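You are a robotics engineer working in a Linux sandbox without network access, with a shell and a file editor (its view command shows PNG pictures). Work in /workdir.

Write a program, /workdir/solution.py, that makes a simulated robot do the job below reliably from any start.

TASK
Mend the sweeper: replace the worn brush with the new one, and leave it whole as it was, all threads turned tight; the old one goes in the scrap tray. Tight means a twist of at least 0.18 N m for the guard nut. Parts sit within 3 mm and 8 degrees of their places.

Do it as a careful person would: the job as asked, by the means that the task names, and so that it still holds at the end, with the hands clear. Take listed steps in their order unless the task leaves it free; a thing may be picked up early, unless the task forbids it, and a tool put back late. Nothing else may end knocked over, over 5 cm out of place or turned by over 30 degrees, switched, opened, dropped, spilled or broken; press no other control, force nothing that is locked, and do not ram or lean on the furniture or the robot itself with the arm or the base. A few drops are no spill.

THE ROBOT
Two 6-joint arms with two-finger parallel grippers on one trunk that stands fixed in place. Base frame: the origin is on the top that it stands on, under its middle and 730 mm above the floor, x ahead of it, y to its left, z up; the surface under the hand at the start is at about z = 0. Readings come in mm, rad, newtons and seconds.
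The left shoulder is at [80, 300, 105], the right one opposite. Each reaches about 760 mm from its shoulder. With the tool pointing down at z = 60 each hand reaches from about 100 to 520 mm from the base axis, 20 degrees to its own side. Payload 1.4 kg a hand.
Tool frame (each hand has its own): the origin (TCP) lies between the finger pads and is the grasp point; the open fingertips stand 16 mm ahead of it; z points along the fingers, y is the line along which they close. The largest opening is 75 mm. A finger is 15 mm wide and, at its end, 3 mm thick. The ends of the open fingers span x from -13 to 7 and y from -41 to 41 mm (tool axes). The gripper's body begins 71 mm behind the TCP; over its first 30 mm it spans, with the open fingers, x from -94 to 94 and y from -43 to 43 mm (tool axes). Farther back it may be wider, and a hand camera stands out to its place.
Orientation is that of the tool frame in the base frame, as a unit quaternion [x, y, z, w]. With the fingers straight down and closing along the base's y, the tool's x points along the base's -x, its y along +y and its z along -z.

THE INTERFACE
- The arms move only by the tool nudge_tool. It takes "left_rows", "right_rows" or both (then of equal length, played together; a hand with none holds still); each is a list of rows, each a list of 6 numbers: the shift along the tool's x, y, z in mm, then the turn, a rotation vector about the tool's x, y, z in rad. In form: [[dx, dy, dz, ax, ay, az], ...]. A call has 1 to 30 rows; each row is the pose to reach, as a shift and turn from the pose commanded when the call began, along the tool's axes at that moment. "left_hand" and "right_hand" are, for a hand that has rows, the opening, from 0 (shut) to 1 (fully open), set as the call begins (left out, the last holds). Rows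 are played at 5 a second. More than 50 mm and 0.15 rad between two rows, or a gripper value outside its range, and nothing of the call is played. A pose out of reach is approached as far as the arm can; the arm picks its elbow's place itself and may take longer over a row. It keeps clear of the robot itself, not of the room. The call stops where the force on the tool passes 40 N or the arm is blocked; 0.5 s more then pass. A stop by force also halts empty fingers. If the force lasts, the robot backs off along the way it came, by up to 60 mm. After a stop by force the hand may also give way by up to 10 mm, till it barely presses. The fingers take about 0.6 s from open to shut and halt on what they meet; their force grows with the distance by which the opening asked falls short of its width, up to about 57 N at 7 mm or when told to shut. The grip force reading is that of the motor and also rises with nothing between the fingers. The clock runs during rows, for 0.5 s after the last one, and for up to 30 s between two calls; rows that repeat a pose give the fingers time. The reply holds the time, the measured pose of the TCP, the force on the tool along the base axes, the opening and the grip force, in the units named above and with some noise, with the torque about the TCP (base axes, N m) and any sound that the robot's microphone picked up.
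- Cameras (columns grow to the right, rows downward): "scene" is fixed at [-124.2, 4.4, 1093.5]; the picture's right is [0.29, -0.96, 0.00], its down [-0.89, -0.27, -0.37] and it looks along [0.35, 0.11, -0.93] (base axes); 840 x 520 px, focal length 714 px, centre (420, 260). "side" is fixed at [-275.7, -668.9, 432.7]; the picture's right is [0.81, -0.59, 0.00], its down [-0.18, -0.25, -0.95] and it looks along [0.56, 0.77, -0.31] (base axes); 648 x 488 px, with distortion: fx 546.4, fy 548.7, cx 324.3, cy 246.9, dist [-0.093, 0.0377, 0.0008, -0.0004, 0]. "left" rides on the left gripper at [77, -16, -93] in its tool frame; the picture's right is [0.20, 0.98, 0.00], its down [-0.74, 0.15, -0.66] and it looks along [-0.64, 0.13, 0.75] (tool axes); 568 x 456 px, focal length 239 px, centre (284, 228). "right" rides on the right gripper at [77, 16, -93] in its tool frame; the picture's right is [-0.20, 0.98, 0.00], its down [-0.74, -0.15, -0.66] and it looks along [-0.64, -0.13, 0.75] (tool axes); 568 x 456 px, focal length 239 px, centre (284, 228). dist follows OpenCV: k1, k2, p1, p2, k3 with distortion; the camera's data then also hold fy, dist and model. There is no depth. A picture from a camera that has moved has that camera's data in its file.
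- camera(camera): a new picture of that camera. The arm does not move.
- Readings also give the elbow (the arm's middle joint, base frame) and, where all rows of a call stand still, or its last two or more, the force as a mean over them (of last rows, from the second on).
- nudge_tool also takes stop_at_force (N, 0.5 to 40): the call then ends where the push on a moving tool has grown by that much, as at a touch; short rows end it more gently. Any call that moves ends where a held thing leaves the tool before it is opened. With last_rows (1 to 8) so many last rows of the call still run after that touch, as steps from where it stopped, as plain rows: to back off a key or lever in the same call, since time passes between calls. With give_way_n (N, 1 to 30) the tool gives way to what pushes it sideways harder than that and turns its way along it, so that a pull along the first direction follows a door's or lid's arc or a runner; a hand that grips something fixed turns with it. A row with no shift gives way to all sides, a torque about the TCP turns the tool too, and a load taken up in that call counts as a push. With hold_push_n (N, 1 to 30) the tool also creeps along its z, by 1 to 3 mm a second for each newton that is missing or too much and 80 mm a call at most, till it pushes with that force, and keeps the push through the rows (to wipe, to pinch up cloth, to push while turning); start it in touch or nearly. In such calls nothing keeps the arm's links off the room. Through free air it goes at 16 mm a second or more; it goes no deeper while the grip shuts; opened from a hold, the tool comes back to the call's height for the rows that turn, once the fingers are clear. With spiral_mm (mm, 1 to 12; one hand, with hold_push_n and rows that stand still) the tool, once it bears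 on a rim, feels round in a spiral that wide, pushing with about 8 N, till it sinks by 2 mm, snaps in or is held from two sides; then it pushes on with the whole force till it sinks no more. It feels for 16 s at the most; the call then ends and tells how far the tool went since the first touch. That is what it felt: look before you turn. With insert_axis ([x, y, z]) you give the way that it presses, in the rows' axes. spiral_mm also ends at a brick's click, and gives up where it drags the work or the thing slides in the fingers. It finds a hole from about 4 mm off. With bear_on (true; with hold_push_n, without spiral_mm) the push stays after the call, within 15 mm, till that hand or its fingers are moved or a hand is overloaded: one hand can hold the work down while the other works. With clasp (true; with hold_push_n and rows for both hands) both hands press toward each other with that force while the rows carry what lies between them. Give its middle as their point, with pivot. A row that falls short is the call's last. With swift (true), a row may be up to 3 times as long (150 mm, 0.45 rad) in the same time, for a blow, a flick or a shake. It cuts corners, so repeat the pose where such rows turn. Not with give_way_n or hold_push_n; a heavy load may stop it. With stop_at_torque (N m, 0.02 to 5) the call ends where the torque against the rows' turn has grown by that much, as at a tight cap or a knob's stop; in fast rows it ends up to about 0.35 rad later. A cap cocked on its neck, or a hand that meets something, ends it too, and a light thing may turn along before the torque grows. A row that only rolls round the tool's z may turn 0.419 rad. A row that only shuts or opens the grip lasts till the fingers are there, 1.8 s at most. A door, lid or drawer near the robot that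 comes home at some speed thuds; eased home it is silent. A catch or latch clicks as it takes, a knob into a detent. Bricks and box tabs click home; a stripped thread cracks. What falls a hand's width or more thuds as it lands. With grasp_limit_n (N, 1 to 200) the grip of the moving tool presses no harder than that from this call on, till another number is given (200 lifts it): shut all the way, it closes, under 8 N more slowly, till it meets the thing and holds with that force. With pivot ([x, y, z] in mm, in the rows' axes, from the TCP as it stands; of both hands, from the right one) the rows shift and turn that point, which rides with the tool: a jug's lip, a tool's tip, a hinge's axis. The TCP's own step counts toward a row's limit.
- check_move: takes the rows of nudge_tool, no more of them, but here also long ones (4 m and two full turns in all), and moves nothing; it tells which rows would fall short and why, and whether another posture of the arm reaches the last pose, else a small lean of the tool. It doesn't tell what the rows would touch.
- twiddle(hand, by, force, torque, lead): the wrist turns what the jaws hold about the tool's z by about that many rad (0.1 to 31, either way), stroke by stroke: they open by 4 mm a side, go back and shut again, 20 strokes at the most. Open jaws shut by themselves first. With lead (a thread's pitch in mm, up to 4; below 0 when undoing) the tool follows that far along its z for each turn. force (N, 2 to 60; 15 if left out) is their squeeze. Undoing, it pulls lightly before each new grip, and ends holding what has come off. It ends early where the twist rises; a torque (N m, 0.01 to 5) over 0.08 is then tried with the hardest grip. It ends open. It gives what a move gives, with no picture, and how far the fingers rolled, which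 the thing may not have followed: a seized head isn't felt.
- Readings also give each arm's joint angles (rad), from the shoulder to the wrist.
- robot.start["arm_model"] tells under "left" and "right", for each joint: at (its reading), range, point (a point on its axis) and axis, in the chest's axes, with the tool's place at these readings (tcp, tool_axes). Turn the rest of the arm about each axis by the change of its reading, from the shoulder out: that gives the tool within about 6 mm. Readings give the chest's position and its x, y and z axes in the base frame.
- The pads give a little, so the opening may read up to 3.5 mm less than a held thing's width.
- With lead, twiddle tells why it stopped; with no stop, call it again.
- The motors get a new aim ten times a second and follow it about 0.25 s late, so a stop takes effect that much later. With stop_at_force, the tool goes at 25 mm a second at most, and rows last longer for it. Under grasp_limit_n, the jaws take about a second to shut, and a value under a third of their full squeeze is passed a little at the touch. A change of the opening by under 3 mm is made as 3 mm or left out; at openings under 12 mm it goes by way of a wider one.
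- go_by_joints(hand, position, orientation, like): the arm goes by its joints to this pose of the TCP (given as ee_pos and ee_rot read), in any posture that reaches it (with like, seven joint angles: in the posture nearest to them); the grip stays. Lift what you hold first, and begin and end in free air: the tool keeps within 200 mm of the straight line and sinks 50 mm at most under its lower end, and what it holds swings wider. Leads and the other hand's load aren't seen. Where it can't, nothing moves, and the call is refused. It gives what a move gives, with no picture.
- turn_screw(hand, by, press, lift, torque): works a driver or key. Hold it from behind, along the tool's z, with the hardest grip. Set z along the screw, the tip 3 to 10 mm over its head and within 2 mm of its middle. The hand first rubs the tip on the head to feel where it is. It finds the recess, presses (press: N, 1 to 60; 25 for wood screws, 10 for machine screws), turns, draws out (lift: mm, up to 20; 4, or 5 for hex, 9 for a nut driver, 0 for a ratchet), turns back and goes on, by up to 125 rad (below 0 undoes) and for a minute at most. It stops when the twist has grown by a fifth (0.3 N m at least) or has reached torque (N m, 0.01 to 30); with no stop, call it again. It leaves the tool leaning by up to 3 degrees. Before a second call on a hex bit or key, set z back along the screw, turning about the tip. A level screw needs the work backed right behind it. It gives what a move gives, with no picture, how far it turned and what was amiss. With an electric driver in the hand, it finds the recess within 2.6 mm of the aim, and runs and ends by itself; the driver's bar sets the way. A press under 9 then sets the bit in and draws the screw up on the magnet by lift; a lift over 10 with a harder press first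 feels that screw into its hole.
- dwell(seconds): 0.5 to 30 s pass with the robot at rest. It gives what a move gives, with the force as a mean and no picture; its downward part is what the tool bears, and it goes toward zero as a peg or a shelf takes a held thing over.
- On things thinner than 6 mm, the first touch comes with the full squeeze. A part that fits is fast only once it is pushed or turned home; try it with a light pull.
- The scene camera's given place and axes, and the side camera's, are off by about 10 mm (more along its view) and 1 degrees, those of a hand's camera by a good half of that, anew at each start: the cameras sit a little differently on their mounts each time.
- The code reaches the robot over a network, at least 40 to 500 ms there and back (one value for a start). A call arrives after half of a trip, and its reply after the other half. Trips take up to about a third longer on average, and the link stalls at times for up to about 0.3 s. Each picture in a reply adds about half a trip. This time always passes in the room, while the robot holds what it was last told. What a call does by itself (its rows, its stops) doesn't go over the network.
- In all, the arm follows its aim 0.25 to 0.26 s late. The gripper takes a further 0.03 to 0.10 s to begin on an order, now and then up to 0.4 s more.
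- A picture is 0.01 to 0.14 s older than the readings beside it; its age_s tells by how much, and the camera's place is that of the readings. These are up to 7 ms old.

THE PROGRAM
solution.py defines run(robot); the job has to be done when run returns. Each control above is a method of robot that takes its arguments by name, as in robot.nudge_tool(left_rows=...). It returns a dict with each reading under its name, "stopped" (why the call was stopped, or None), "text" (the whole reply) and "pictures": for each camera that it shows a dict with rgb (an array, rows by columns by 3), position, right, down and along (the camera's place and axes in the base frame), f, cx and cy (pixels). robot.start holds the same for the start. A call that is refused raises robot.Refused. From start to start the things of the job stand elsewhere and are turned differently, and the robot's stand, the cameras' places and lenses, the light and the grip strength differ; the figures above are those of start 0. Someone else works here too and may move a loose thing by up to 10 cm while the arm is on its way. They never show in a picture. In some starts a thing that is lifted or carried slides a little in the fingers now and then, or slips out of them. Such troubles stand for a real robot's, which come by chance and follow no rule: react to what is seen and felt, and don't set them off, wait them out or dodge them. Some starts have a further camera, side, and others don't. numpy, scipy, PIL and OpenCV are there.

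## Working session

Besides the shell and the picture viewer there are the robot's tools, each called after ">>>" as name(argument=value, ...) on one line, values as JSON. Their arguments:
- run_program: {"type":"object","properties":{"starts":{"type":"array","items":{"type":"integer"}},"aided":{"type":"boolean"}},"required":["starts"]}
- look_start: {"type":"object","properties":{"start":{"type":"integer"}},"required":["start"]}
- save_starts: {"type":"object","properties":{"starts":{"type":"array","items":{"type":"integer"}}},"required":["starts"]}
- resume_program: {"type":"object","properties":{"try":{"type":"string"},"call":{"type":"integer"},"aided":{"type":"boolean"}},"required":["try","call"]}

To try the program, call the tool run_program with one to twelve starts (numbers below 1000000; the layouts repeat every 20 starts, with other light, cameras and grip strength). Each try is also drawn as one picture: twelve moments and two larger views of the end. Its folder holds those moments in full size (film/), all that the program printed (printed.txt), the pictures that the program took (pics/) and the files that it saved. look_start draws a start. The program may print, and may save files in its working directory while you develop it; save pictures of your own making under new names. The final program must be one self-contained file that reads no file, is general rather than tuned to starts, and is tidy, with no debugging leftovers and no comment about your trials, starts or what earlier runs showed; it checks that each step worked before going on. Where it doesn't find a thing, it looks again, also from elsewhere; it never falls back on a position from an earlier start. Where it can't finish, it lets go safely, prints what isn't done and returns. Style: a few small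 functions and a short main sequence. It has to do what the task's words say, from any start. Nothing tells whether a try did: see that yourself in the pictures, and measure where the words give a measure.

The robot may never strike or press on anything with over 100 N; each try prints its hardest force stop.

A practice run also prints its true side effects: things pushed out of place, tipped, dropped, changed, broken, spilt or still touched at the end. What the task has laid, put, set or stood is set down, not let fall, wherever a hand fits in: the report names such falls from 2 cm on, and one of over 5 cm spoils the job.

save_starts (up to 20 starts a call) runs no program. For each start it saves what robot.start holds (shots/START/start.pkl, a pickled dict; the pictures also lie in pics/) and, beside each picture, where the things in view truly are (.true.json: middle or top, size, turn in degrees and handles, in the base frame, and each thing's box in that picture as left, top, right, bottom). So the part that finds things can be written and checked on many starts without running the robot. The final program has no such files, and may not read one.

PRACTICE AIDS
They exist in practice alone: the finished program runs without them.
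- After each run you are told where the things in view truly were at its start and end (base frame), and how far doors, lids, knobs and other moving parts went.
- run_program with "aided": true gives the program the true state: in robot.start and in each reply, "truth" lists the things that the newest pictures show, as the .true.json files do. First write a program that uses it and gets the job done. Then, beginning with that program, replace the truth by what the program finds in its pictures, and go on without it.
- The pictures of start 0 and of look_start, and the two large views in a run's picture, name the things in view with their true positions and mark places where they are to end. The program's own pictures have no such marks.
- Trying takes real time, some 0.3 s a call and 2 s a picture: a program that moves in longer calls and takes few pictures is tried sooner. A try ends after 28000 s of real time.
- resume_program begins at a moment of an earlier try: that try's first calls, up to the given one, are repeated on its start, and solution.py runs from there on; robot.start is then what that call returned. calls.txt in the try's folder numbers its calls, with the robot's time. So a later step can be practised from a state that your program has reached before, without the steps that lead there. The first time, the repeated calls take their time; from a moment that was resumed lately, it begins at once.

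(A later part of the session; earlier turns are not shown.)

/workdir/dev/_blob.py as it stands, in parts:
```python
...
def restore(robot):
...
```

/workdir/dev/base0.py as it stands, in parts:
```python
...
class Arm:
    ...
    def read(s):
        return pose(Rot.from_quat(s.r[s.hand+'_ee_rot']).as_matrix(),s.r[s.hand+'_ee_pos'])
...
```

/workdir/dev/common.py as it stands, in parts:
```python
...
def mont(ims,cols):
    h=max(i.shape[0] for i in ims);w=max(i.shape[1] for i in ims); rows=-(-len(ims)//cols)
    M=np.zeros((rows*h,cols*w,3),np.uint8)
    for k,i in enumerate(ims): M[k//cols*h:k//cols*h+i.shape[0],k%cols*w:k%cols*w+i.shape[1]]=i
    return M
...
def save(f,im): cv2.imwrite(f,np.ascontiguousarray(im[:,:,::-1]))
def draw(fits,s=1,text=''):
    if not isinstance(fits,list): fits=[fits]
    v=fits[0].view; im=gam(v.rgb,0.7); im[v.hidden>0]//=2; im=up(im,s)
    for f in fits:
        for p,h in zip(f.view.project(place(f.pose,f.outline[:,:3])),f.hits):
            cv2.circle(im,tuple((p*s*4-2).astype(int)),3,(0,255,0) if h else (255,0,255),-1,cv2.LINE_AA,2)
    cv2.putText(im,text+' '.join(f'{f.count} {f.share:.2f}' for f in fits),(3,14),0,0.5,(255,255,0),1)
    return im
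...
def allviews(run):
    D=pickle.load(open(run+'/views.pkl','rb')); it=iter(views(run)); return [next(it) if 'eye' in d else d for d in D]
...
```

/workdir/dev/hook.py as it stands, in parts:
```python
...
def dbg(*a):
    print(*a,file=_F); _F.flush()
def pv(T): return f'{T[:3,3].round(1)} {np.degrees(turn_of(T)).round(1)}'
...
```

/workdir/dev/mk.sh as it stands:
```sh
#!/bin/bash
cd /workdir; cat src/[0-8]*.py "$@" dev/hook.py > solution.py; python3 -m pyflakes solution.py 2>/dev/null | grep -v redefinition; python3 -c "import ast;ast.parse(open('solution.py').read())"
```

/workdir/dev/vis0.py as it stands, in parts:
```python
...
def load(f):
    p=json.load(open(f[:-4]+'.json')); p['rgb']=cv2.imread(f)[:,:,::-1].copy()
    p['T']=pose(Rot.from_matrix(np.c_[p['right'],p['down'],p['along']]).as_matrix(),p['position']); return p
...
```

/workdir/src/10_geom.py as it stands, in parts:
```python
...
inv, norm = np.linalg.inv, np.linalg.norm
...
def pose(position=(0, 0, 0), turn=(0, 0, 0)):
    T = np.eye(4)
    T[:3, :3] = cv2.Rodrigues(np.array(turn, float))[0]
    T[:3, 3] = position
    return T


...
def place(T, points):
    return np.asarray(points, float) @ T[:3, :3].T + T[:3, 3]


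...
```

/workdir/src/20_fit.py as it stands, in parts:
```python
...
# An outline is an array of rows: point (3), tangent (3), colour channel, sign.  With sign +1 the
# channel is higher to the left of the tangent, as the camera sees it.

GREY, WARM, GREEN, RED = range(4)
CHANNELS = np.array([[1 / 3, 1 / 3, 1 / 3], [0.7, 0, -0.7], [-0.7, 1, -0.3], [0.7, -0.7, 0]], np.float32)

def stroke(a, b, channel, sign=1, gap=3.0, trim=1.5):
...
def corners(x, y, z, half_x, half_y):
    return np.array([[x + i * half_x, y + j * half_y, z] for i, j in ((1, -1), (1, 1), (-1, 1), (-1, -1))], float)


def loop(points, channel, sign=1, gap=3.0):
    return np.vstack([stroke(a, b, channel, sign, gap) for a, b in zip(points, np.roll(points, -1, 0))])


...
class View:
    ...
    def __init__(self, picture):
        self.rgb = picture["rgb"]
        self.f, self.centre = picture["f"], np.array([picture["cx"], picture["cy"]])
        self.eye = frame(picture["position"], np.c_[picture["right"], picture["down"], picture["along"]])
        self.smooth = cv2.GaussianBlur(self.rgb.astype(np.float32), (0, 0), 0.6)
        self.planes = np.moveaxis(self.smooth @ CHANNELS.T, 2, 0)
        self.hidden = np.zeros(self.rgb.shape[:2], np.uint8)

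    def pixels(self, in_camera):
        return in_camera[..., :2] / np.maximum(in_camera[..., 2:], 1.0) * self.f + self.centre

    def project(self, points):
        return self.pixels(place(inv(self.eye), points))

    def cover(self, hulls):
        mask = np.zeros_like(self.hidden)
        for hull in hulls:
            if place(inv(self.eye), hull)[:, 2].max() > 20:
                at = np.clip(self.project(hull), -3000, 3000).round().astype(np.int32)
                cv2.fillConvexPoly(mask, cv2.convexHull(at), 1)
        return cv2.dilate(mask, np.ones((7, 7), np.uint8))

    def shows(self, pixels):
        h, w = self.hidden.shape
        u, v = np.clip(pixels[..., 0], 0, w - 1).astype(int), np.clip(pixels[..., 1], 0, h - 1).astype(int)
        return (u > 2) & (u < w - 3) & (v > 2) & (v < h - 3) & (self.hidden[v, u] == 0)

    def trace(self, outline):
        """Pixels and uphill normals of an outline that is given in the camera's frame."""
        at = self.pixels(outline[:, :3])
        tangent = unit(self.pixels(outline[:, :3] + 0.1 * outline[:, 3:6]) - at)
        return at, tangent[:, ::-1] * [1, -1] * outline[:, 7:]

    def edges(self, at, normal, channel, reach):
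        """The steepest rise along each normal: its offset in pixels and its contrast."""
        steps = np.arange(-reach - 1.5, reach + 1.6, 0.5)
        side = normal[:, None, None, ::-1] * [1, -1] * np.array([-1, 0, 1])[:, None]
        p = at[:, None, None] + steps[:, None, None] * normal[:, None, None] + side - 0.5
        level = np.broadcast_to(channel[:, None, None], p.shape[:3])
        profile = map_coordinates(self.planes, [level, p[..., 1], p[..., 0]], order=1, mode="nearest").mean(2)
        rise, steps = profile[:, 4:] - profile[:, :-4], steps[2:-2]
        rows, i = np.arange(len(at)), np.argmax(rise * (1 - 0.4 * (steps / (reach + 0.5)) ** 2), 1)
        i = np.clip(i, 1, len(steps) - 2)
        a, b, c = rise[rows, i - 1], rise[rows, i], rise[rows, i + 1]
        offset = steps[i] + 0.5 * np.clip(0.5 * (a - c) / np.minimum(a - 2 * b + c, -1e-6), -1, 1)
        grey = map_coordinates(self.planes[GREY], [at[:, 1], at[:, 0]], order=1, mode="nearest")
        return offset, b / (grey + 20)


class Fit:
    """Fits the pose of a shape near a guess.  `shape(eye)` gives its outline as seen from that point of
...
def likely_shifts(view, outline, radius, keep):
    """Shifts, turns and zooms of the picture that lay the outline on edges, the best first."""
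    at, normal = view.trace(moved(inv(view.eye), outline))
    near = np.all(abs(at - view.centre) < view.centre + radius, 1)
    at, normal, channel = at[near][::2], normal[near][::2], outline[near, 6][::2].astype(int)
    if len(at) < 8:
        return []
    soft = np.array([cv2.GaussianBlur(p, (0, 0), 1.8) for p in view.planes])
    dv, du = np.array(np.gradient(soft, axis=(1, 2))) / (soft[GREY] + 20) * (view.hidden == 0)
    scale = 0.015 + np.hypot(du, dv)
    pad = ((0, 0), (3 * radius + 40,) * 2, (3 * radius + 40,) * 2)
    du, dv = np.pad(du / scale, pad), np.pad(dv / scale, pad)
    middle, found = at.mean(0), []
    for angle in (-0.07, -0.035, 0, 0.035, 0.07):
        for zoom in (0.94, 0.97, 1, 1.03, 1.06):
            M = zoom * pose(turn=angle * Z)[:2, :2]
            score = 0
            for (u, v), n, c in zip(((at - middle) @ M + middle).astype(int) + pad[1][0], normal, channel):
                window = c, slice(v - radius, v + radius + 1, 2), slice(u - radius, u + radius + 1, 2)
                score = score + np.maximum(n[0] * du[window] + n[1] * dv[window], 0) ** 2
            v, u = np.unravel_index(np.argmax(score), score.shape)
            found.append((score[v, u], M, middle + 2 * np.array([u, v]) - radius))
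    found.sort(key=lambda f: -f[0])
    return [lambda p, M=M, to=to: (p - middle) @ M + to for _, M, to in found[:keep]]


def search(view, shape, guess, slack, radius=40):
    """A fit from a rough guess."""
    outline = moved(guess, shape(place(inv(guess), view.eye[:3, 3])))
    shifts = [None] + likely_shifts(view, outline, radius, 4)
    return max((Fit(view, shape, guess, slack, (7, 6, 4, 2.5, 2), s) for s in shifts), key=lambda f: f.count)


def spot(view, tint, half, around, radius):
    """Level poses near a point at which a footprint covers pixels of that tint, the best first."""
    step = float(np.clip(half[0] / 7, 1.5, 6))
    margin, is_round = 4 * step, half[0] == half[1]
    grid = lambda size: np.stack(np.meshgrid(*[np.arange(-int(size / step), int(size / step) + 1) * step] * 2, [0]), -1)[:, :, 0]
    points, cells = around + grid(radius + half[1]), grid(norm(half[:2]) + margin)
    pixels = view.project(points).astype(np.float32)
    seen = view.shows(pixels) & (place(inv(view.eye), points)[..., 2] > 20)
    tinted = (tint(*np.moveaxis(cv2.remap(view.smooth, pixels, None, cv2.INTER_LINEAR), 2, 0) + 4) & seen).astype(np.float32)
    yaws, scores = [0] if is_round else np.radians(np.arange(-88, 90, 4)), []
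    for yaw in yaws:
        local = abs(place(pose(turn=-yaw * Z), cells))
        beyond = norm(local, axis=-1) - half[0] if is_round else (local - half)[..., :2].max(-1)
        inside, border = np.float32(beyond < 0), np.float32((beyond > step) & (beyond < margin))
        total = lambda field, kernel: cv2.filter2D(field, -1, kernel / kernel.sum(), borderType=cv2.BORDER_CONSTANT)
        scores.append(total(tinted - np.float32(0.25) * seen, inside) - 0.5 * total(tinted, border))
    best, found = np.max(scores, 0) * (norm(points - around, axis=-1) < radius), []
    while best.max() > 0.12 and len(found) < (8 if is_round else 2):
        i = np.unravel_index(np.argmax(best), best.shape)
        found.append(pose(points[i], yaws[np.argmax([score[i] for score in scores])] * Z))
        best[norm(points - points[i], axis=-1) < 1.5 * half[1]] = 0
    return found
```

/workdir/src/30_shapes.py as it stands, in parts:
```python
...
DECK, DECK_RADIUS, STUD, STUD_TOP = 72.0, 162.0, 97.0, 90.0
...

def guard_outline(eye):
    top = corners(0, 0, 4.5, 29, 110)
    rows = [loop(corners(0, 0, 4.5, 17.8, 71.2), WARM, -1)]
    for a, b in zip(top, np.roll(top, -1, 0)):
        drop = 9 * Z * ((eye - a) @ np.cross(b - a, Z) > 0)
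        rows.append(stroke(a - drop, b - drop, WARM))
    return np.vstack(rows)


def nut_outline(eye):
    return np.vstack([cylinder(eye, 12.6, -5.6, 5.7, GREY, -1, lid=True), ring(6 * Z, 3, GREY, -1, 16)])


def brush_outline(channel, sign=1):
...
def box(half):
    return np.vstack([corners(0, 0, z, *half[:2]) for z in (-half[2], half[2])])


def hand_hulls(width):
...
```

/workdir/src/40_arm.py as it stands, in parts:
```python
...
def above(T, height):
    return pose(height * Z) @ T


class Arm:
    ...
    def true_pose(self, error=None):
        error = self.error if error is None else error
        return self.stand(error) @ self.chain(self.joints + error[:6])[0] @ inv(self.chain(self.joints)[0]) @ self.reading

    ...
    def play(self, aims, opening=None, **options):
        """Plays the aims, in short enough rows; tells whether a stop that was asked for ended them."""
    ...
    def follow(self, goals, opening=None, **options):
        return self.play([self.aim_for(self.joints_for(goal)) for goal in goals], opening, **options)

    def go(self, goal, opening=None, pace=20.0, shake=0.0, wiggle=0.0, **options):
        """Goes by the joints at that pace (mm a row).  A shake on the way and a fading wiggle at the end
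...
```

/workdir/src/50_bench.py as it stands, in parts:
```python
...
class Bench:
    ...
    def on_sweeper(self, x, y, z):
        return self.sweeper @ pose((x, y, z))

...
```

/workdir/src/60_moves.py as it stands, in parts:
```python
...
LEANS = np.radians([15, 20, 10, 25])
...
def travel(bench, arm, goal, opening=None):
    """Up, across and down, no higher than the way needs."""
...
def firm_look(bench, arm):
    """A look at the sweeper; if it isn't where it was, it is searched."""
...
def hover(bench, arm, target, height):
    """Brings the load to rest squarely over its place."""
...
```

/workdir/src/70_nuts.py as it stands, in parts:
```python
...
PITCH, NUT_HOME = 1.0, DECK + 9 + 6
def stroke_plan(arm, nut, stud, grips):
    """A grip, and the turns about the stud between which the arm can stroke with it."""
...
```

View /workdir/pics/a.png

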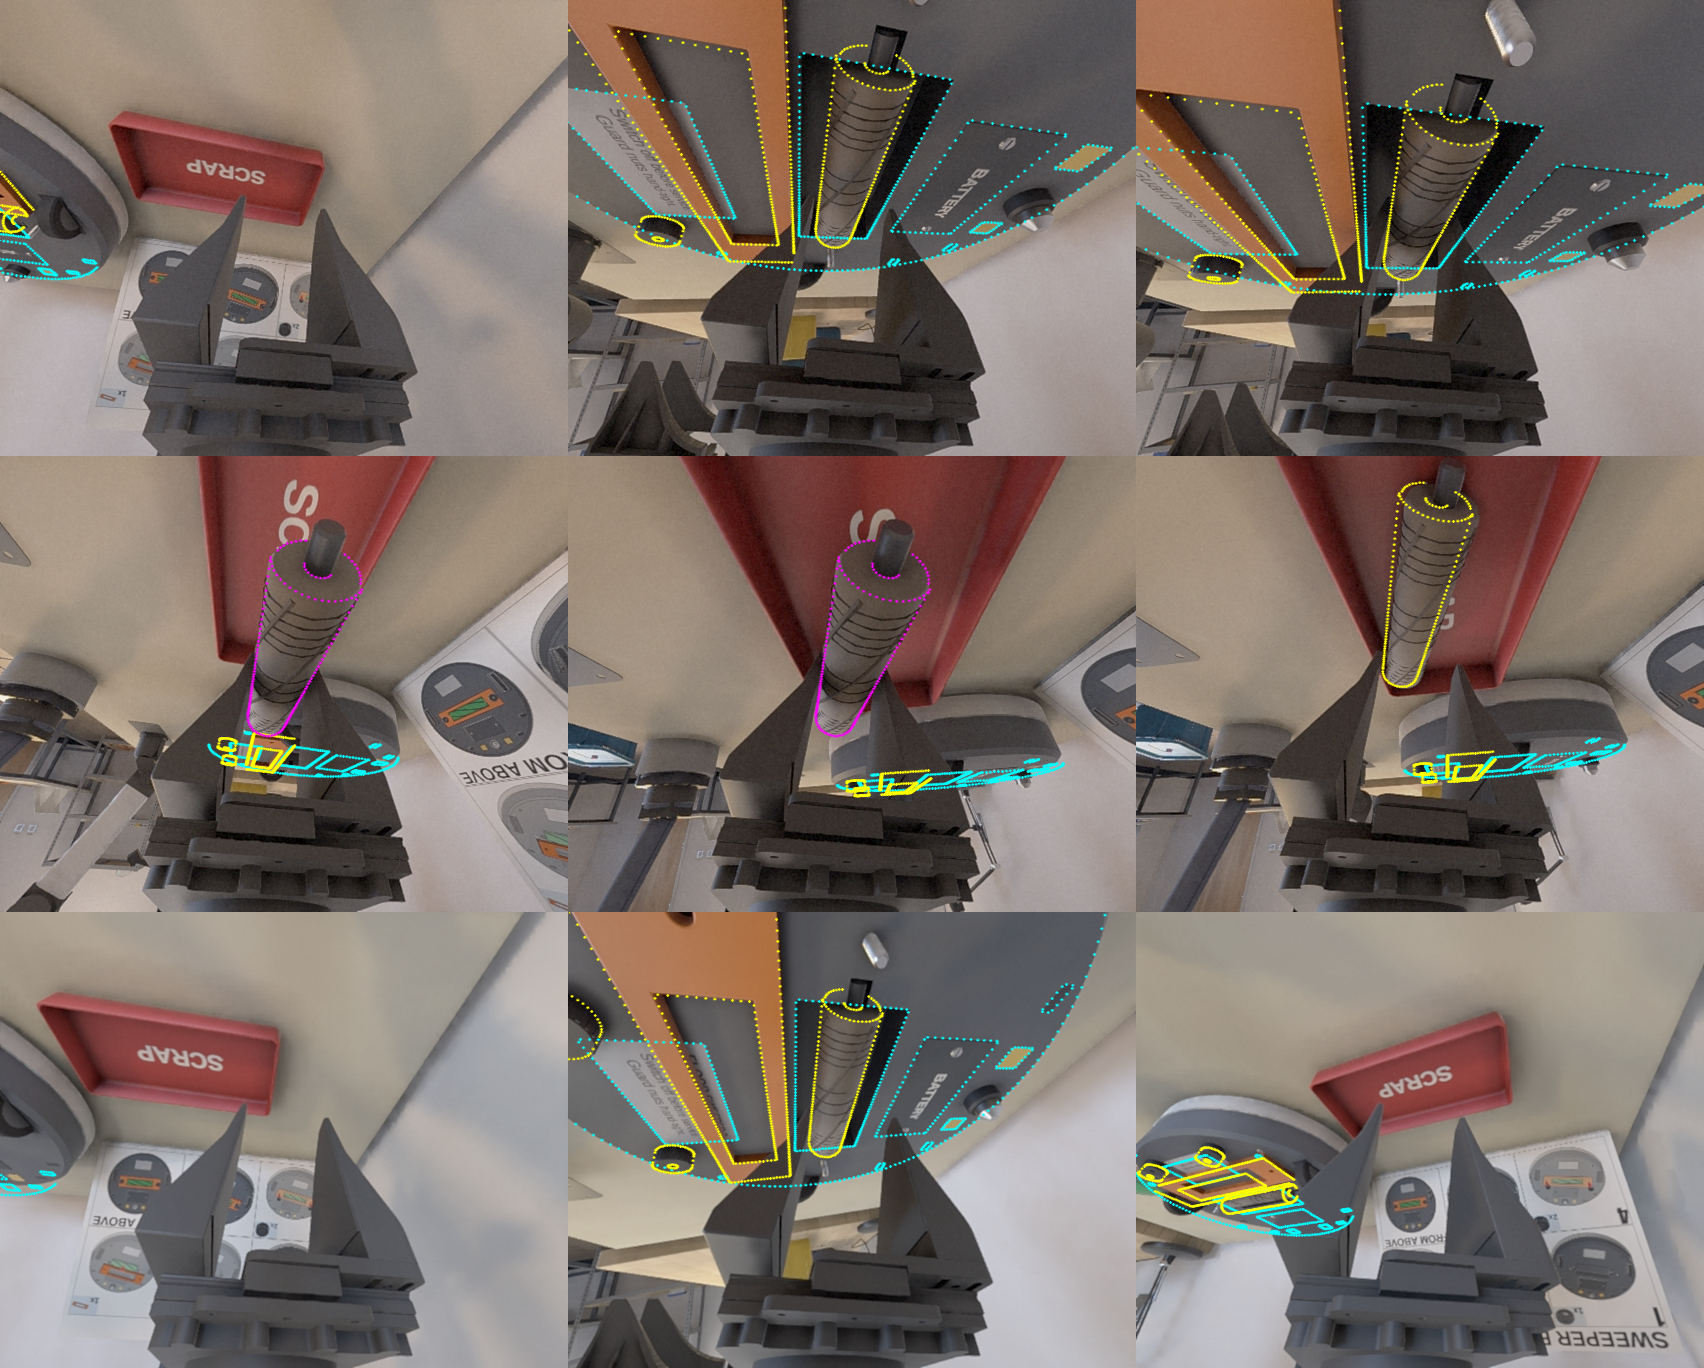

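```bash
cd /workdir; cat > dev/exp5.py <<'EOF'
def tr(robot,*names):
    return [(x['centre'],x.get('tilt')) for x in robot.last.get('truth',[]) if 'centre' in x and x['name'] in names][:1]
def run(robot):
    b=restore(robot); arm=b.left
    nut,stud=b.nuts[arm],b.on_sweeper(0,arm.side*STUD,NUT_HOME)
    grip,first,last=stroke_plan(arm,nut,stud,[nut.grip(l) for l in LEANS])
    T=stud@pose(6*Z,last*Z)
    travel(b,arm,above(T@inv(arm.held),13)); firm_look(b,arm)
    def where(tag): firm_look(b,arm); dbg('W',tag,pv(inv(T)@nut.pose),arm.force,tr(robot,'guard nut'),robot.last.get('clock')); return (nut.pose-T)[2,3]
    for off in ((1.5,0),(-1.5,0),(0,1.5),(0,-1.5),(2,2),(-2,-2)):
      for method in 'OS':
        T2=T@pose((*off,0)); arm.go(above(T2@inv(arm.held),7),pace=4)
        hover(b,arm,T2,6); grip=inv(arm.held); dbg('W ====',off,method,pv(inv(T)@nut.pose))
        arm.go(above(T2@grip,2.5),pace=1.5,wiggle=0.5)
        if method=='O':
            where('touch')
            k=np.arange(56); r=np.minimum(k/8,(55-k)/3).clip(0,5.5)
            arm.follow([pose((ri*np.cos(0.8*ki),ri*np.sin(0.8*ki),-1.5))@T2@grip for ki,ri in zip(k,r)])
            where('own')
        else:
            where('touch')
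            axis=(arm.true_pose()[:3,:3].T@-Z).tolist()
            arm.play([arm.aim]*3,hold_push_n=5,spiral_mm=4,insert_axis=axis); dbg('W',robot.last['text'].split('first touch')[-1][:22],robot.last['clock'])
            where('spiral')
            st=arm.play([above(arm.aim,-h) for h in (1,2,3,4,5,6,7,8)],stop_at_force=1); where(f'sync {st}')
EOF
dev/mk.sh dev/_blob.py dev/exp5.py; for r in runs/00[357]_start*; do echo $r $(grep "'swift': True, '\(left\|right\)_hand': 0.27" $r/dbg.txt | sed 's/.*M=\[[^,]*,[^,]*, \([^]]*\)\].*g=\([0-9.]*\).*/\1 \2/' | python3 -c "
import sys,numpy as np
a=np.array([l.split() for l in sys.stdin],float)
if len(a): print(len(a),a[:,0].mean().round(3),a[:,0].min(),a[:,0].max(),np.percentile(a[:,1],[0,50,100]))"); done; grep -h '^pick guard' -B1 runs/00[567]*/dbg.txt | grep -o 'g=[0-9.]*' | tr '\n' ' '
```

```text
runs/003_start0
runs/003_start11
runs/003_start18
runs/003_start2
runs/003_start4
runs/003_start8
runs/005_start0
runs/005_start6
runs/005_start9
runs/007_start0 28 -0.009 -0.07 0.05 [33. 33.6 34.6]
runs/007_start1 30 -0.015 -0.06 0.03 [31.9 34.5 43.1]
runs/007_start6 31 -0.016 -0.07 0.02 [43.4 54.7 55.6]
runs/007_start9 28 -0.019 -0.08 0.02 [33.5 34.35 35.3 ]
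g=45.0 g=47.4 g=54.6 g=56.7 g=54.0 g=54.1 g=55.2 g=57.0 g=57.2 grep: runs/003_start0/dbg.txt: No such file or directory
grep: runs/003_start11/dbg.txt: No such file or directory
grep: runs/003_start18/dbg.txt: No such file or directory
grep: runs/003_start2/dbg.txt: No such file or directory
grep: runs/003_start4/dbg.txt: No such file or directory
grep: runs/003_start8/dbg.txt: No such file or directory
```

>>> resume_program(try="007_start1", call=248, aided=true)

```text
start 1: the program ran to its end; ended at 988 s after 135 calls; force stops 0; side effects: service nut is still touched; picture: runs/009_start1/film.png
truly, at the start (base frame, mm): brush middle [382.0, -344.0, 25.0], turned -96.0 degrees; brush guard middle [400.0, -60.0, 77.0], turned -90.0 degrees; guard nut middle [400.0, 37.0, 87.0], turned -90.0 degrees; guard nut middle [400.0, -157.0, 87.0], turned -90.0 degrees; worn brush middle [400.0, -60.0, 67.0], turned -90.0 degrees; scrap tray top [310.0, 260.0, 4.0], turned -90.0 degrees; right drive wheel middle [368.0, -202.0, 67.0], turned to -0.0 degrees (shut 0.0, open 360.0); brush holder middle [382.0, -344.0, 13.0], turned -6.0 degrees; scrap tray middle [310.0, 260.0, 15.0], turned -90.0 degrees; service leaflet middle [590.0, 309.0, 133.0], turned -91.0 degrees; left drive wheel middle [368.0, 82.0, 67.0], turned to -0.0 degrees (shut 0.0, open 360.0); upturned sweeper middle [400.0, -60.0, 49.0], turned -90.0 degrees
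truly, at the end (base frame, mm): brush middle [399.0, -60.0, 66.0], turned -90.0 degrees; brush guard middle [400.0, -61.0, 77.0], turned -90.0 degrees; guard nut middle [400.0, 36.0, 93.0], turned 16.0 degrees; guard nut middle [272.0, -121.0, 78.0], turned -63.0 degrees; worn brush middle [291.0, 242.0, 21.0], turned -106.0 degrees; scrap tray top [309.0, 260.0, 4.0], turned -90.0 degrees; left drive wheel middle [368.0, 81.0, 67.0], turned to 0.0 degrees (shut 0.0, open 360.0); upturned sweeper middle [400.0, -61.0, 49.0], turned -90.0 degrees; right drive wheel middle [367.0, -203.0, 67.0], turned to 0.0 degrees (shut 0.0, open 360.0); brush holder middle [381.0, -344.0, 13.0], turned -6.0 degrees; scrap tray middle [309.0, 260.0, 15.0], turned -90.0 degrees; service leaflet middle [590.0, 309.0, 133.0], turned -91.0 degrees
truly, parts that move: right drive wheel turns from 0 (shut) to 360 (open) degrees: -0 at the start, -0 to -0 on the way, 0 at the end; left drive wheel turns from 0 (shut) to 360 (open) degrees: -0 at the start, -0 to -0 on the way, 0 at the end
```

```bash
cd /workdir; grep '^W\|Trouble' runs/009_start1/dbg.txt | cut -c1-170
```

```text
W ==== (1.5, 0) O [ 0.5 -0.1  6.7] [ 0.2 -0.   0.1]
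W touch [-0.1 -0.1  0.3] [0.  0.4 0.2] [-0.1  1.2 -0.2] [([398.0, 37.0, 93.0], 0)] None
W own [-0.1 -0.1  0.1] [ 0.3  0.3 -0.2] [-0.7  0.6  1.5] [([398.0, 37.0, 93.0], 0)] None
W ==== (1.5, 0) S [ 1.2 -0.4  3.4] [ 0.2  0.3 -0.2]
W touch [ 0.1 -0.3  2. ] [ 0.2  0.5 -0.1] [-1.2  1.2 -0.6] [([399.0, 36.0, 95.0], 0)] None
W : [-0.4, 0.0, 0.1]
W spiral [ 0.4 -0.5  0.6] [ 2.  -0.1 -0.8] [-1.1  1.3  5.5] [([399.0, 36.0, 93.0], 2)] None
W sync True [-0.5 -0.2  0.7] [ 2.1 -0.  -0.8] [0.3 0.5 0.2] [([399.0, 37.0, 93.0], 2)] None
W ==== (-1.5, 0) O [-1.3  0.4  7.6] [-0.2  0.   0.2]
W touch [-0.1 -0.3  2.1] [-0.3 -0.1  0. ] [ 0.8 -0.8  0. ] [([399.0, 36.0, 95.0], 1)] None
W own [ 0.1 -0.1  0.3] [-0.2 -0.2 -0. ] [-0.3 -0.8  1.6] [([399.0, 36.0, 93.0], 0)] None
W ==== (-1.5, 0) S [-1.6  1.1  5.8] [-0.3  0.2  0.2]
W touch [ 0.  -0.1  0.4] [-0.2  0.1  0.2] [ 0.1 -0.2 -1.3] [([399.0, 36.0, 93.0], 0)] None
W : [-0.2, 0.1, -0.6]
W spiral [ 0.1  0.1 -0.1] [ 1.4 -1.3 -0.1] [-1.5  0.2  4.5] [([399.0, 36.0, 93.0], 0)] None
W sync True [ 0.   0.2 -0.1] [ 1.5 -1.3 -0.2] [ 0.  -0.5  0. ] [([399.0, 36.0, 93.0], 0)] None
W ==== (0, 1.5) O [-0.4  0.8  3.6] [-0.2  0.4 -0. ]
W touch [-0.4  0.6  3.8] [-0.4  0.3  0.1] [ 0.   0.2 -0.3] [([399.0, 37.0, 97.0], 1)] None
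W own [0.2 0.1 0.3] [-0.5  0.1  0.3] [-1.   0.3 -0.4] [([399.0, 36.0, 93.0], 0)] None
W ==== (0, 1.5) S [-0.1  1.7  7.6] [-0.2  0.3  0. ]
W touch [1.5 0.4 5.4] [-0.3  0.1 -0.2] [ 0.6 -0.7 -0.8] [([400.0, 35.0, 98.0], 0)] None
W : [-0.1, 0.2, -0.5]
W spiral [0.2 0.4 0.1] [ 1.3 -1.   0.1] [-0.6  0.7  4.3] [([400.0, 36.0, 93.0], 0)] None
W sync True [0.1 0.4 0. ] [ 1.3 -0.9  0.1] [ 0.  -0.4 -0.6] [([400.0, 36.0, 93.0], 0)] None
W ==== (0, -1.5) O [-0.1 -2.   6. ] [-0.2  0.3  0.2]
W touch [-0.1 -2.3  3.6] [-0.1  0.2  0.2] [-0.9 -0.6 -1. ] [([397.0, 35.0, 97.0], 1)] None
W own [0.2 0.4 0.1] [ 0.3 -0.   0.2] [-0.6  1.3 -0.2] [([400.0, 36.0, 93.0], 0)] None
W ==== (0, -1.5) S [ 0.3 -1.4  4.3] [-0.1  0.2  0.1]
W touch [ 0.1 -0.8  4.2] [0.1 0.2 0.3] [ 0.3 -0.5  0.4] [([399.0, 36.0, 97.0], 0)] None
W : [-0.1, 0.0, -0.3]
W spiral [0.2 0.6 0.1] [ 1.9 -0.7  0. ] [-1.8  1.   5.1] [([400.0, 36.0, 93.0], 0)] None
W sync True [0.2 0.6 0.1] [ 2.  -0.7  0. ] [ 0.1 -0.2 -0.4] [([400.0, 36.0, 93.0], 0)] None
W ==== (2, 2) O [0.2 0.6 0.3] [-1.9  2.1  0.2]
W touch [0.1 0.6 0.3] [-1.8  2.1  0.1] [ 0.6  1.1 -2.5] [([400.0, 36.0, 93.0], 0)] None
W own [0.2 0.5 0.5] [-1.4  1.9 -0. ] [-1.3  0.9 -0.9] [([400.0, 36.0, 93.0], 0)] None
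W ==== (2, 2) S [0.2 0.5 0.7] [-2.4  2.7  0. ]
W touch [0.1 0.5 0.7] [-2.2  2.5 -0.1] [-0.7  1.9 -1.9] [([400.0, 36.0, 93.0], 0)] None
W : [0.1, -0.1, -0.5]
W spiral [0.3 0.7 0.4] [-0.9  2.  -0.4] [-3.5  3.4  4.7] [([400.0, 36.0, 93.0], 0)] None
W sync True [0.2 0.7 0.4] [-0.9  1.9 -0.3] [-0.5 -0.7  0. ] [([400.0, 36.0, 93.0], 0)] None
W ==== (-2, -2) O [0.2 0.6 0.7] [-0.1  1.1  0.3]
W touch [0.2 0.6 0.8] [0.3 0.7 0.1] [ 1.6 -0.2 -1.4] [([400.0, 36.0, 93.0], 0)] None
W own [0.2 0.7 1.4] [ 0.5 -0.1  0.4] [ 0.3  1.  -2.5] [([400.0, 36.0, 93.0], 0)] None
W ==== (-2, -2) S [ 0.4 -1.5  1.4] [0.4 0.  0.5]
W touch [ 0.3 -1.5  1.3] [ 0.7 -0.7  0.4] [ 1.9 -1.1 -4.3] [([400.0, 36.0, 93.0], 0)] None
W : [-0.2, 0.0, -1.2]
W spiral [ 0.6 -0.6  0.7] [ 0.9 -2.7  0.1] [-0.5  0.6  3.4] [([400.0, 36.0, 93.0], 0)] None
W sync True [ 0.5 -0.6  0.7] [ 0.9 -2.7  0. ] [ 0.1 -0.8  0.4] [([400.0, 36.0, 93.0], 0)] None
```

```bash
cd /workdir; cp -r src src_v1; python3 - <<'EOF'
import re
p='src/20_fit.py'; s=open(p).read()
s=s.replace('''GREY, WARM, GREEN, RED = range(4)
CHANNELS = np.array([[1 / 3, 1 / 3, 1 / 3], [0.7, 0, -0.7], [-0.7, 1, -0.3], [0.7, -0.7, 0]], np.float32)''','''GREY, WARM, GREEN, RED, ANY = range(5)
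CHANNELS = np.float32([[0.33, 0.33, 0.33], [0.7, 0, -0.7], [-0.7, 1, -0.3], [0.7, -0.7, 0], [0.33, 0.33, 0.33]])''')
s=s.replace("# channel is higher to the left of the tangent, as the camera sees it.","# channel is higher to the left of the tangent, as the camera sees it.  ANY takes every change of colour.")
s=s.replace('''        self.planes = np.moveaxis(self.smooth @ CHANNELS.T, 2, 0)
''','')
s=s.replace('''    def trace(self, outline):''','''    def colours(self, pixels):
        at = [pixels[..., 1] - 0.5, pixels[..., 0] - 0.5]
        return np.stack([map_coordinates(self.smooth[..., c], at, order=1, mode="nearest") for c in range(3)], -1)

    def trace(self, outline):''')
s=s.replace('''        p = at[:, None, None] + steps[:, None, None] * normal[:, None, None] + side - 0.5
        level = np.broadcast_to(channel[:, None, None], p.shape[:3])
        profile = map_coordinates(self.planes, [level, p[..., 1], p[..., 0]], order=1, mode="nearest").mean(2)
        rise, steps = profile[:, 4:] - profile[:, :-4], steps[2:-2]
''','''        profile = self.colours(at[:, None, None] + steps[:, None, None] * normal[:, None, None] + side).mean(2)
        change, steps, channel = profile[:, 4:] - profile[:, :-4], steps[2:-2], channel.astype(int)[:, None]
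        rise = np.where(channel == ANY, 0.4 * norm(change, axis=2), (change * CHANNELS[channel]).sum(2))
''')
s=s.replace('''        grey = map_coordinates(self.planes[GREY], [at[:, 1], at[:, 0]], order=1, mode="nearest")
        return offset, b / (grey + 20)''','''        return offset, b / (self.colours(at).mean(1) + 20)''')
s=s.replace('''    soft = np.array([cv2.GaussianBlur(p, (0, 0), 1.8) for p in view.planes])
''','''    soft = np.moveaxis(cv2.GaussianBlur(view.smooth, (0, 0), 1.8) @ CHANNELS.T, 2, 0)
''')
s=s.replace('''                score = score + np.maximum(n[0] * du[window] + n[1] * dv[window], 0) ** 2''','''                score = score + np.maximum(n[0] * du[window] + n[1] * dv[window], -1 if c == ANY else 0) ** 2''')
s=s.replace('''    pixels = view.project(points).astype(np.float32)
''','''    pixels = view.project(points)
''')
s=s.replace("np.moveaxis(cv2.remap(view.smooth, pixels, None, cv2.INTER_LINEAR), 2, 0) + 4)","np.moveaxis(view.colours(pixels), 2, 0) + 4)")
open(p,'w').write(s)
p='src/30_shapes.py'; s=open(p).read()
a=s.index('def guard_outline'); b=s.index('def nut_outline')
s=s[:a]+'''def slab(eye, half, channel):
    top = corners(0, 0, half[2], *half[:2])
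    sides = [(a, b, 2 * half[2] * Z * ((eye - a) @ np.cross(b - a, Z) > 0)) for a, b in zip(top, np.roll(top, -1, 0))]
    return np.vstack([stroke(a - drop, b - drop, channel) for a, b, drop in sides])


def guard_outline(eye):
    return np.vstack([slab(eye, (29, 110, 4.5), WARM), loop(corners(0, 0, 4.5, 17.8, 71.2), WARM, -1)])


def tray_outline(eye):
    return slab(eye, (55, 115, 15), RED)


'''+s[b:]
open(p,'w').write(s)
EOF
cat > dev/t6.py <<'EOF'
exec(open('/workdir/dev/common.py').read())
import time
fs=[]
V=allviews('runs/007_start1'); W=allviews('runs/007_start6'); N=allviews('runs/007_start9')
for n,A,idx in (('1',V,(22,26,27,28)),('6',W,(22,24,25))):
    for i in idx:
        v=A[i]; t=time.time(); S=v.d['S']
        if v.d['load']: v.hidden|=v.cover([place(v.tool@v.d['held'],box((17,70,17)))])
        g=S@pose((-90,320,15))
        f=search(v,tray_outline,g,[15,15,5,.03,.03,.1],24); print(n,i,f.count,round(f.share,2),pv(inv(g)@f.pose),round(time.time()-t,2)); fs.append(draw(f,.75))
for n,A,idx in (('1',V,(20,21,23,24,25,26,27,28)),('6',W,(23,))):
    for i in idx:
        v=A[i]
        if isinstance(v,dict): continue
        v.hidden=v.cover([place(v.tool,h) for h in hand_hulls(44 if i not in (25,26,27) else 32)])
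        g=v.d['parts']['worn brush']
        f=Fit(v,brush_outline(ANY),g,[8,8,.5,.003,1e-4,.08],(9,6,4,2.5,2)); print(n,i,f.count,round(f.share,2),pv(inv(g)@f.pose)); fs.append(draw(f,.75))
save('pics/a.png',mont(fs,4))
for A in (V,N):
  for i,v in enumerate(A):
    if isinstance(v,dict) or not 28<i<37: continue
    g=v.d['S']@pose(66.7*Z)
    f=Fit(v,brush_outline(ANY),g,[8,8,.5,.003,1e-4,.08],(9,6,4,2.5,2)); print('neg',i,f.count,round(f.share,2),pv(inv(g)@f.pose))
print([ (lambda t:(t['centre'][:2],t['yaw']))([t for t in (lambda j: j if isinstance(j,list) else j.get('things',j))(json.load(open(glob.glob(f'shots/{k}/pics/*scene.true.json')[0]))) if t['name']=='brush'][0]) for k in range(20)])
EOF
python3 dev/t6.py
```

```text
1 22 205 0.96 [ 6.2  1.8 -1.3] [-0.4  1.9 -0.9] 0.19
1 26 82 0.98 [-1.2 -0.7 -3.3] [-0.   0.2 -0.3] 0.13
1 27 105 0.98 [-1.7  0.6 -2.6] [-0.2  0.2 -0.6] 0.13
1 28 126 0.97 [ 0.8 -0.5 -0.3] [-0.1  0.1 -0.9] 0.12
6 22 204 0.94 [ -0.9   2.7 -10.4] [ 0.1  2.5 -0.8] 0.16
6 24 208 0.96 [-1.1  1.6 -9.5] [-0.5  2.7 -0.5] 0.17
6 25 186 0.94 [ 0.5  1.5 -8.3] [-0.2  2.6 -0.6] 0.16
1 20 81 0.61 [-0.3 -2.5  0.7] [-0.1  0.  -0. ]
1 23 109 0.77 [ 0.1  0.3 -0. ] [0.1 0.  0.4]
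1 24 125 0.76 [0.1 0.1 0. ] [0.1 0.  0.1]
1 25 68 0.6 [ 0.  -0.4  0. ] [ 0.1 -0.  -0.1]
1 26 74 0.65 [ 0.5 -0.1 -0.1] [-0.   0.  -0.2]
1 27 72 0.63 [ 0.1 -0.3  0.2] [-0.  -0.   0.2]
1 28 122 0.75 [-2.8 -0.5  1.3] [ 0.1 -0.  -0.1]
6 23 94 0.69 [-0.2  0.2 -0.2] [0.  0.  0.1]
neg 30 62 0.47 [ 4.7 -2.1  0.1] [-0.  -0.   2.2]
neg 31 22 0.51 [-0.2  1.5  0. ] [-0.   0.  -6.7]
neg 32 29 0.51 [ 8.5 -4.8 -0. ] [0.  0.  3.2]
neg 33 0 0.0 [0. 0. 0.] [ 0.  0. -0.]
neg 34 6 0.26 [-1.6 -0.5  0. ] [-0.   0.  -0.6]
neg 36 36 0.25 [-1.9  0.4 -0. ] [0.  0.  0.3]
neg 30 25 0.4 [ 7.2 -5.2  0. ] [0.  0.  0.5]
neg 31 0 0.0 [0. 0. 0.] [0. 0. 0.]
neg 32 0 0.0 [0. 0. 0.] [0. 0. 0.]
neg 33 0 0.0 [0. 0. 0.] [0. 0. 0.]
neg 34 0 0.0 [0. 0. 0.] [0. 0. 0.]
neg 36 26 0.2 [-1.9  1.3  0.1] [-0.  -0.   2.8]
[([294.0, -236.0], -102.0), ([382.0, -344.0], -96.0), ([276.0, -305.0], -109.0), ([309.0, -282.0], -72.0), ([257.0, -288.0], -80.0), ([376.0, -402.0], -124.0), ([358.0, -401.0], -120.0), ([196.0, -365.0], -98.0), ([231.0, -351.0], -89.0), ([401.0, -297.0], -57.0), ([402.0, -371.0], -72.0), ([286.0, -300.0], -100.0), ([230.0, -356.0], -69.0), ([309.0, -250.0], -89.0), ([223.0, -350.0], -120.0), ([333.0, -289.0], -103.0), ([310.0, -287.0], -89.0), ([237.0, -351.0], -122.0), ([337.0, -315.0], -123.0), ([229.0, -389.0], -55.0)]
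```

View /workdir/pics/a.png

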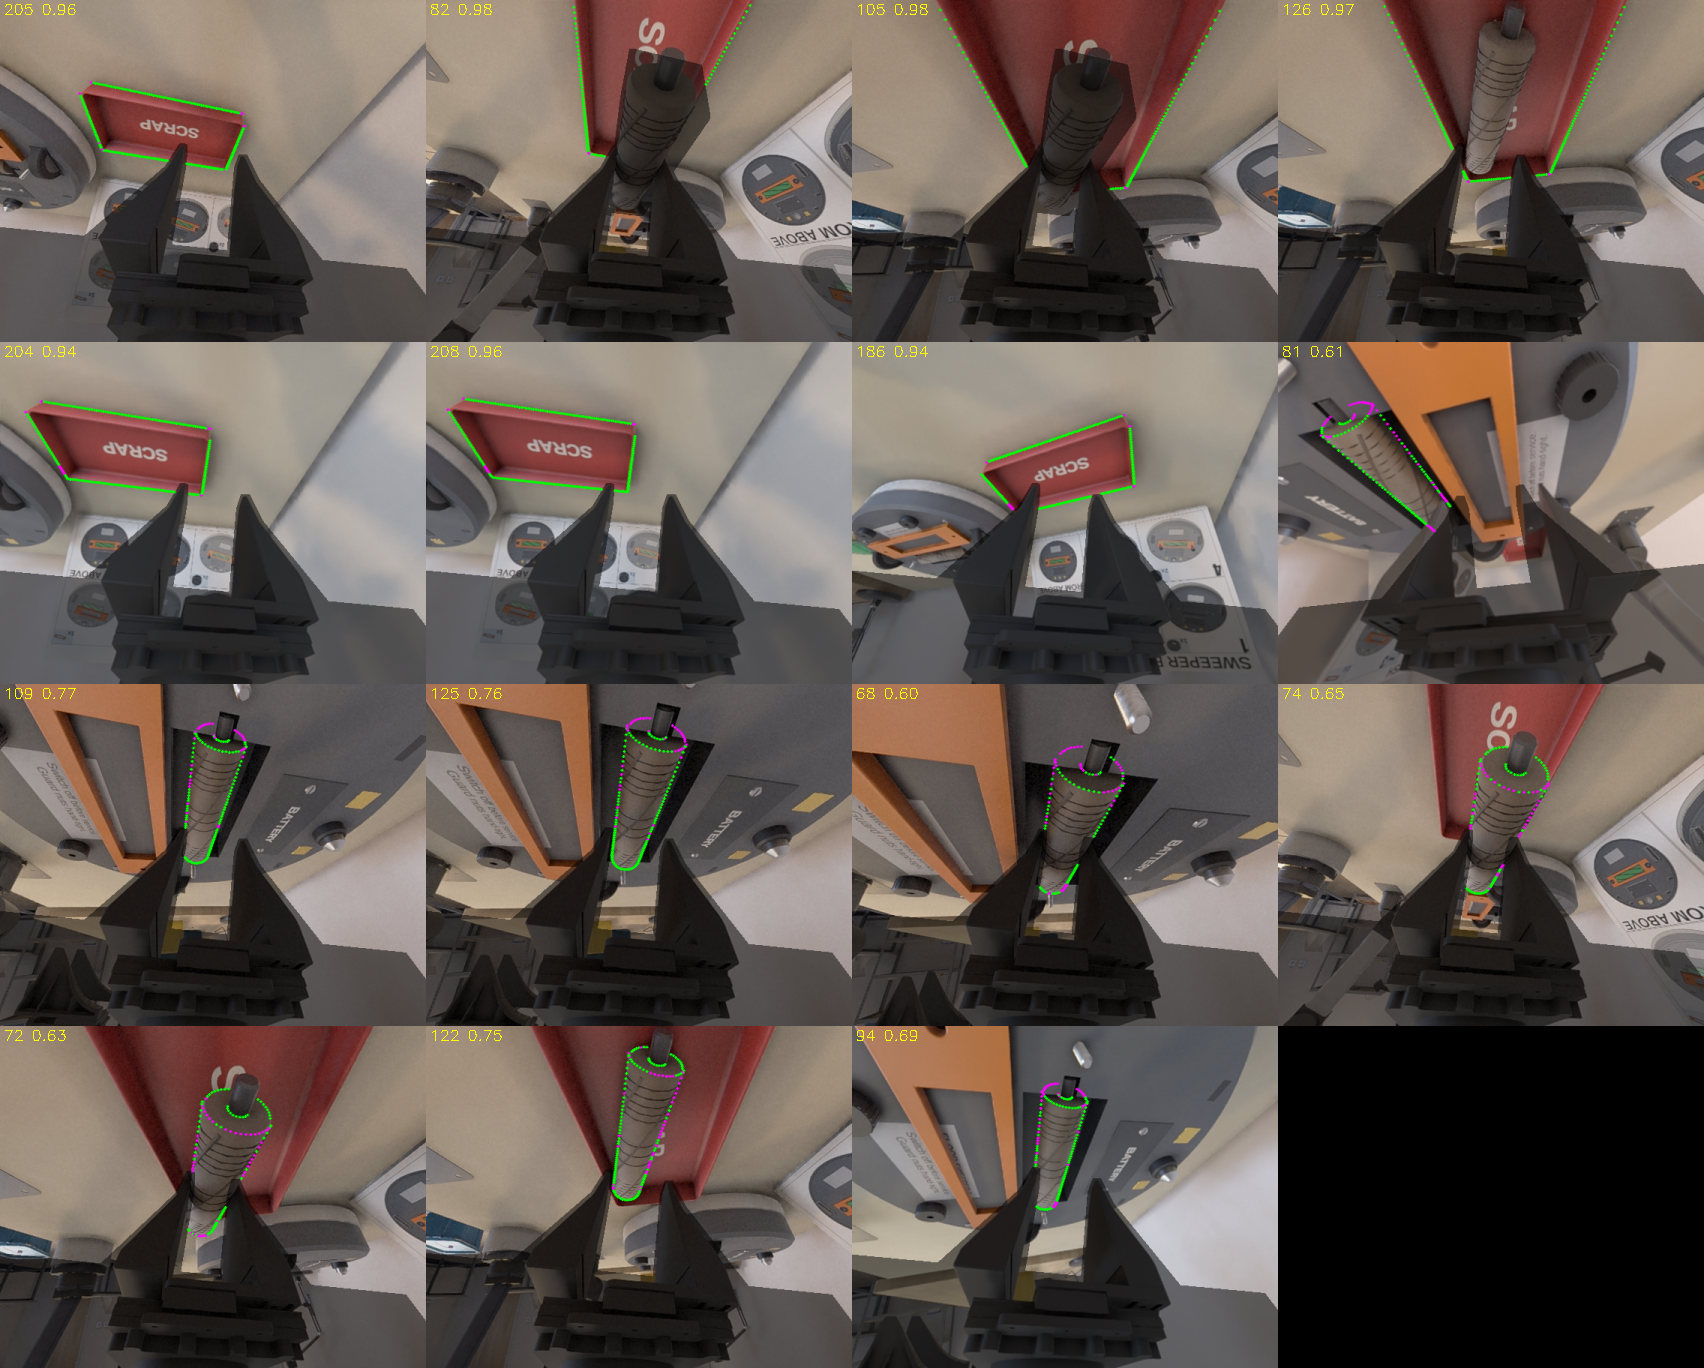

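```bash
cd /workdir; cat > dev/t7.py <<'EOF'
exec(open('/workdir/dev/common.py').read())
def st(v,P):
    px=v.project(P); ok=v.shows(px)&(place(inv(v.eye),P)[:,2]>20)
    if ok.sum()<8: return None
    c=v.colours(px[ok])+4; m=np.median(c,0); ref=np.percentile(v.smooth[...,1],85)
    return f'r/b {m[0]/m[2]:.2f} r/g {m[0]/m[1]:.2f} g {m[1]/ref:.2f}'
line=lambda T,h=60,z=0: place(T,[[x,y,z] for x in (-5,0,5) for y in np.linspace(-h,h,21)])
for run in sorted(glob.glob('runs/00[67]_start*')):
    V=allviews(run); n=0
    for i,v in enumerate(V):
        if isinstance(v,dict) or v.d['closed'] or v.name!='left': continue
        T=v.d['parts']['worn brush']; S=v.d['S']
        a=st(v,line(T))
        if a and (norm((v.tool-T)[:3,3])<120):
            print(run[5:],i,'worn',a,'| deck',st(v,line(S@pose((39,0,72)),60)),'| table',st(v,line(S@pose((10,320,0)),90)),'|',st(v,line(S@pose((-190,320,0)),90))); n+=1
            if n>5: break
EOF
python3 dev/t7.py | awk 'NR%2==0'
```

```text
006_start0 20 worn r/b 1.36 r/g 1.20 g 0.48 | deck r/b 0.98 r/g 1.04 g 0.49 | table None | None
006_start0 24 worn r/b 1.30 r/g 1.19 g 0.46 | deck r/b 0.99 r/g 1.04 g 0.43 | table None | None
006_start0 26 worn r/b 1.30 r/g 1.17 g 0.31 | deck None | table r/b 1.24 r/g 1.10 g 0.67 | r/b 1.31 r/g 1.15 g 0.72
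007_start1 24 worn r/b 1.35 r/g 1.17 g 0.48 | deck r/b 1.06 r/g 1.08 g 0.41 | table None | None
007_start1 26 worn r/b 1.41 r/g 1.22 g 0.41 | deck None | table r/b 1.36 r/g 1.14 g 0.81 | r/b 1.36 r/g 1.16 g 0.96
007_start1 28 worn r/b 1.37 r/g 1.21 g 0.58 | deck r/b 1.07 r/g 1.08 g 0.63 | table r/b 1.37 r/g 1.15 g 0.84 | r/b 1.38 r/g 1.16 g 0.98
007_start9 19 worn r/b 1.53 r/g 1.26 g 0.27 | deck r/b 1.05 r/g 1.06 g 0.45 | table None | None
007_start9 23 worn r/b 1.33 r/g 1.17 g 0.46 | deck r/b 1.05 r/g 1.06 g 0.41 | table None | None
007_start9 25 worn r/b 1.35 r/g 1.18 g 0.36 | deck r/b 1.00 r/g 1.05 g 0.34 | table None | None
```

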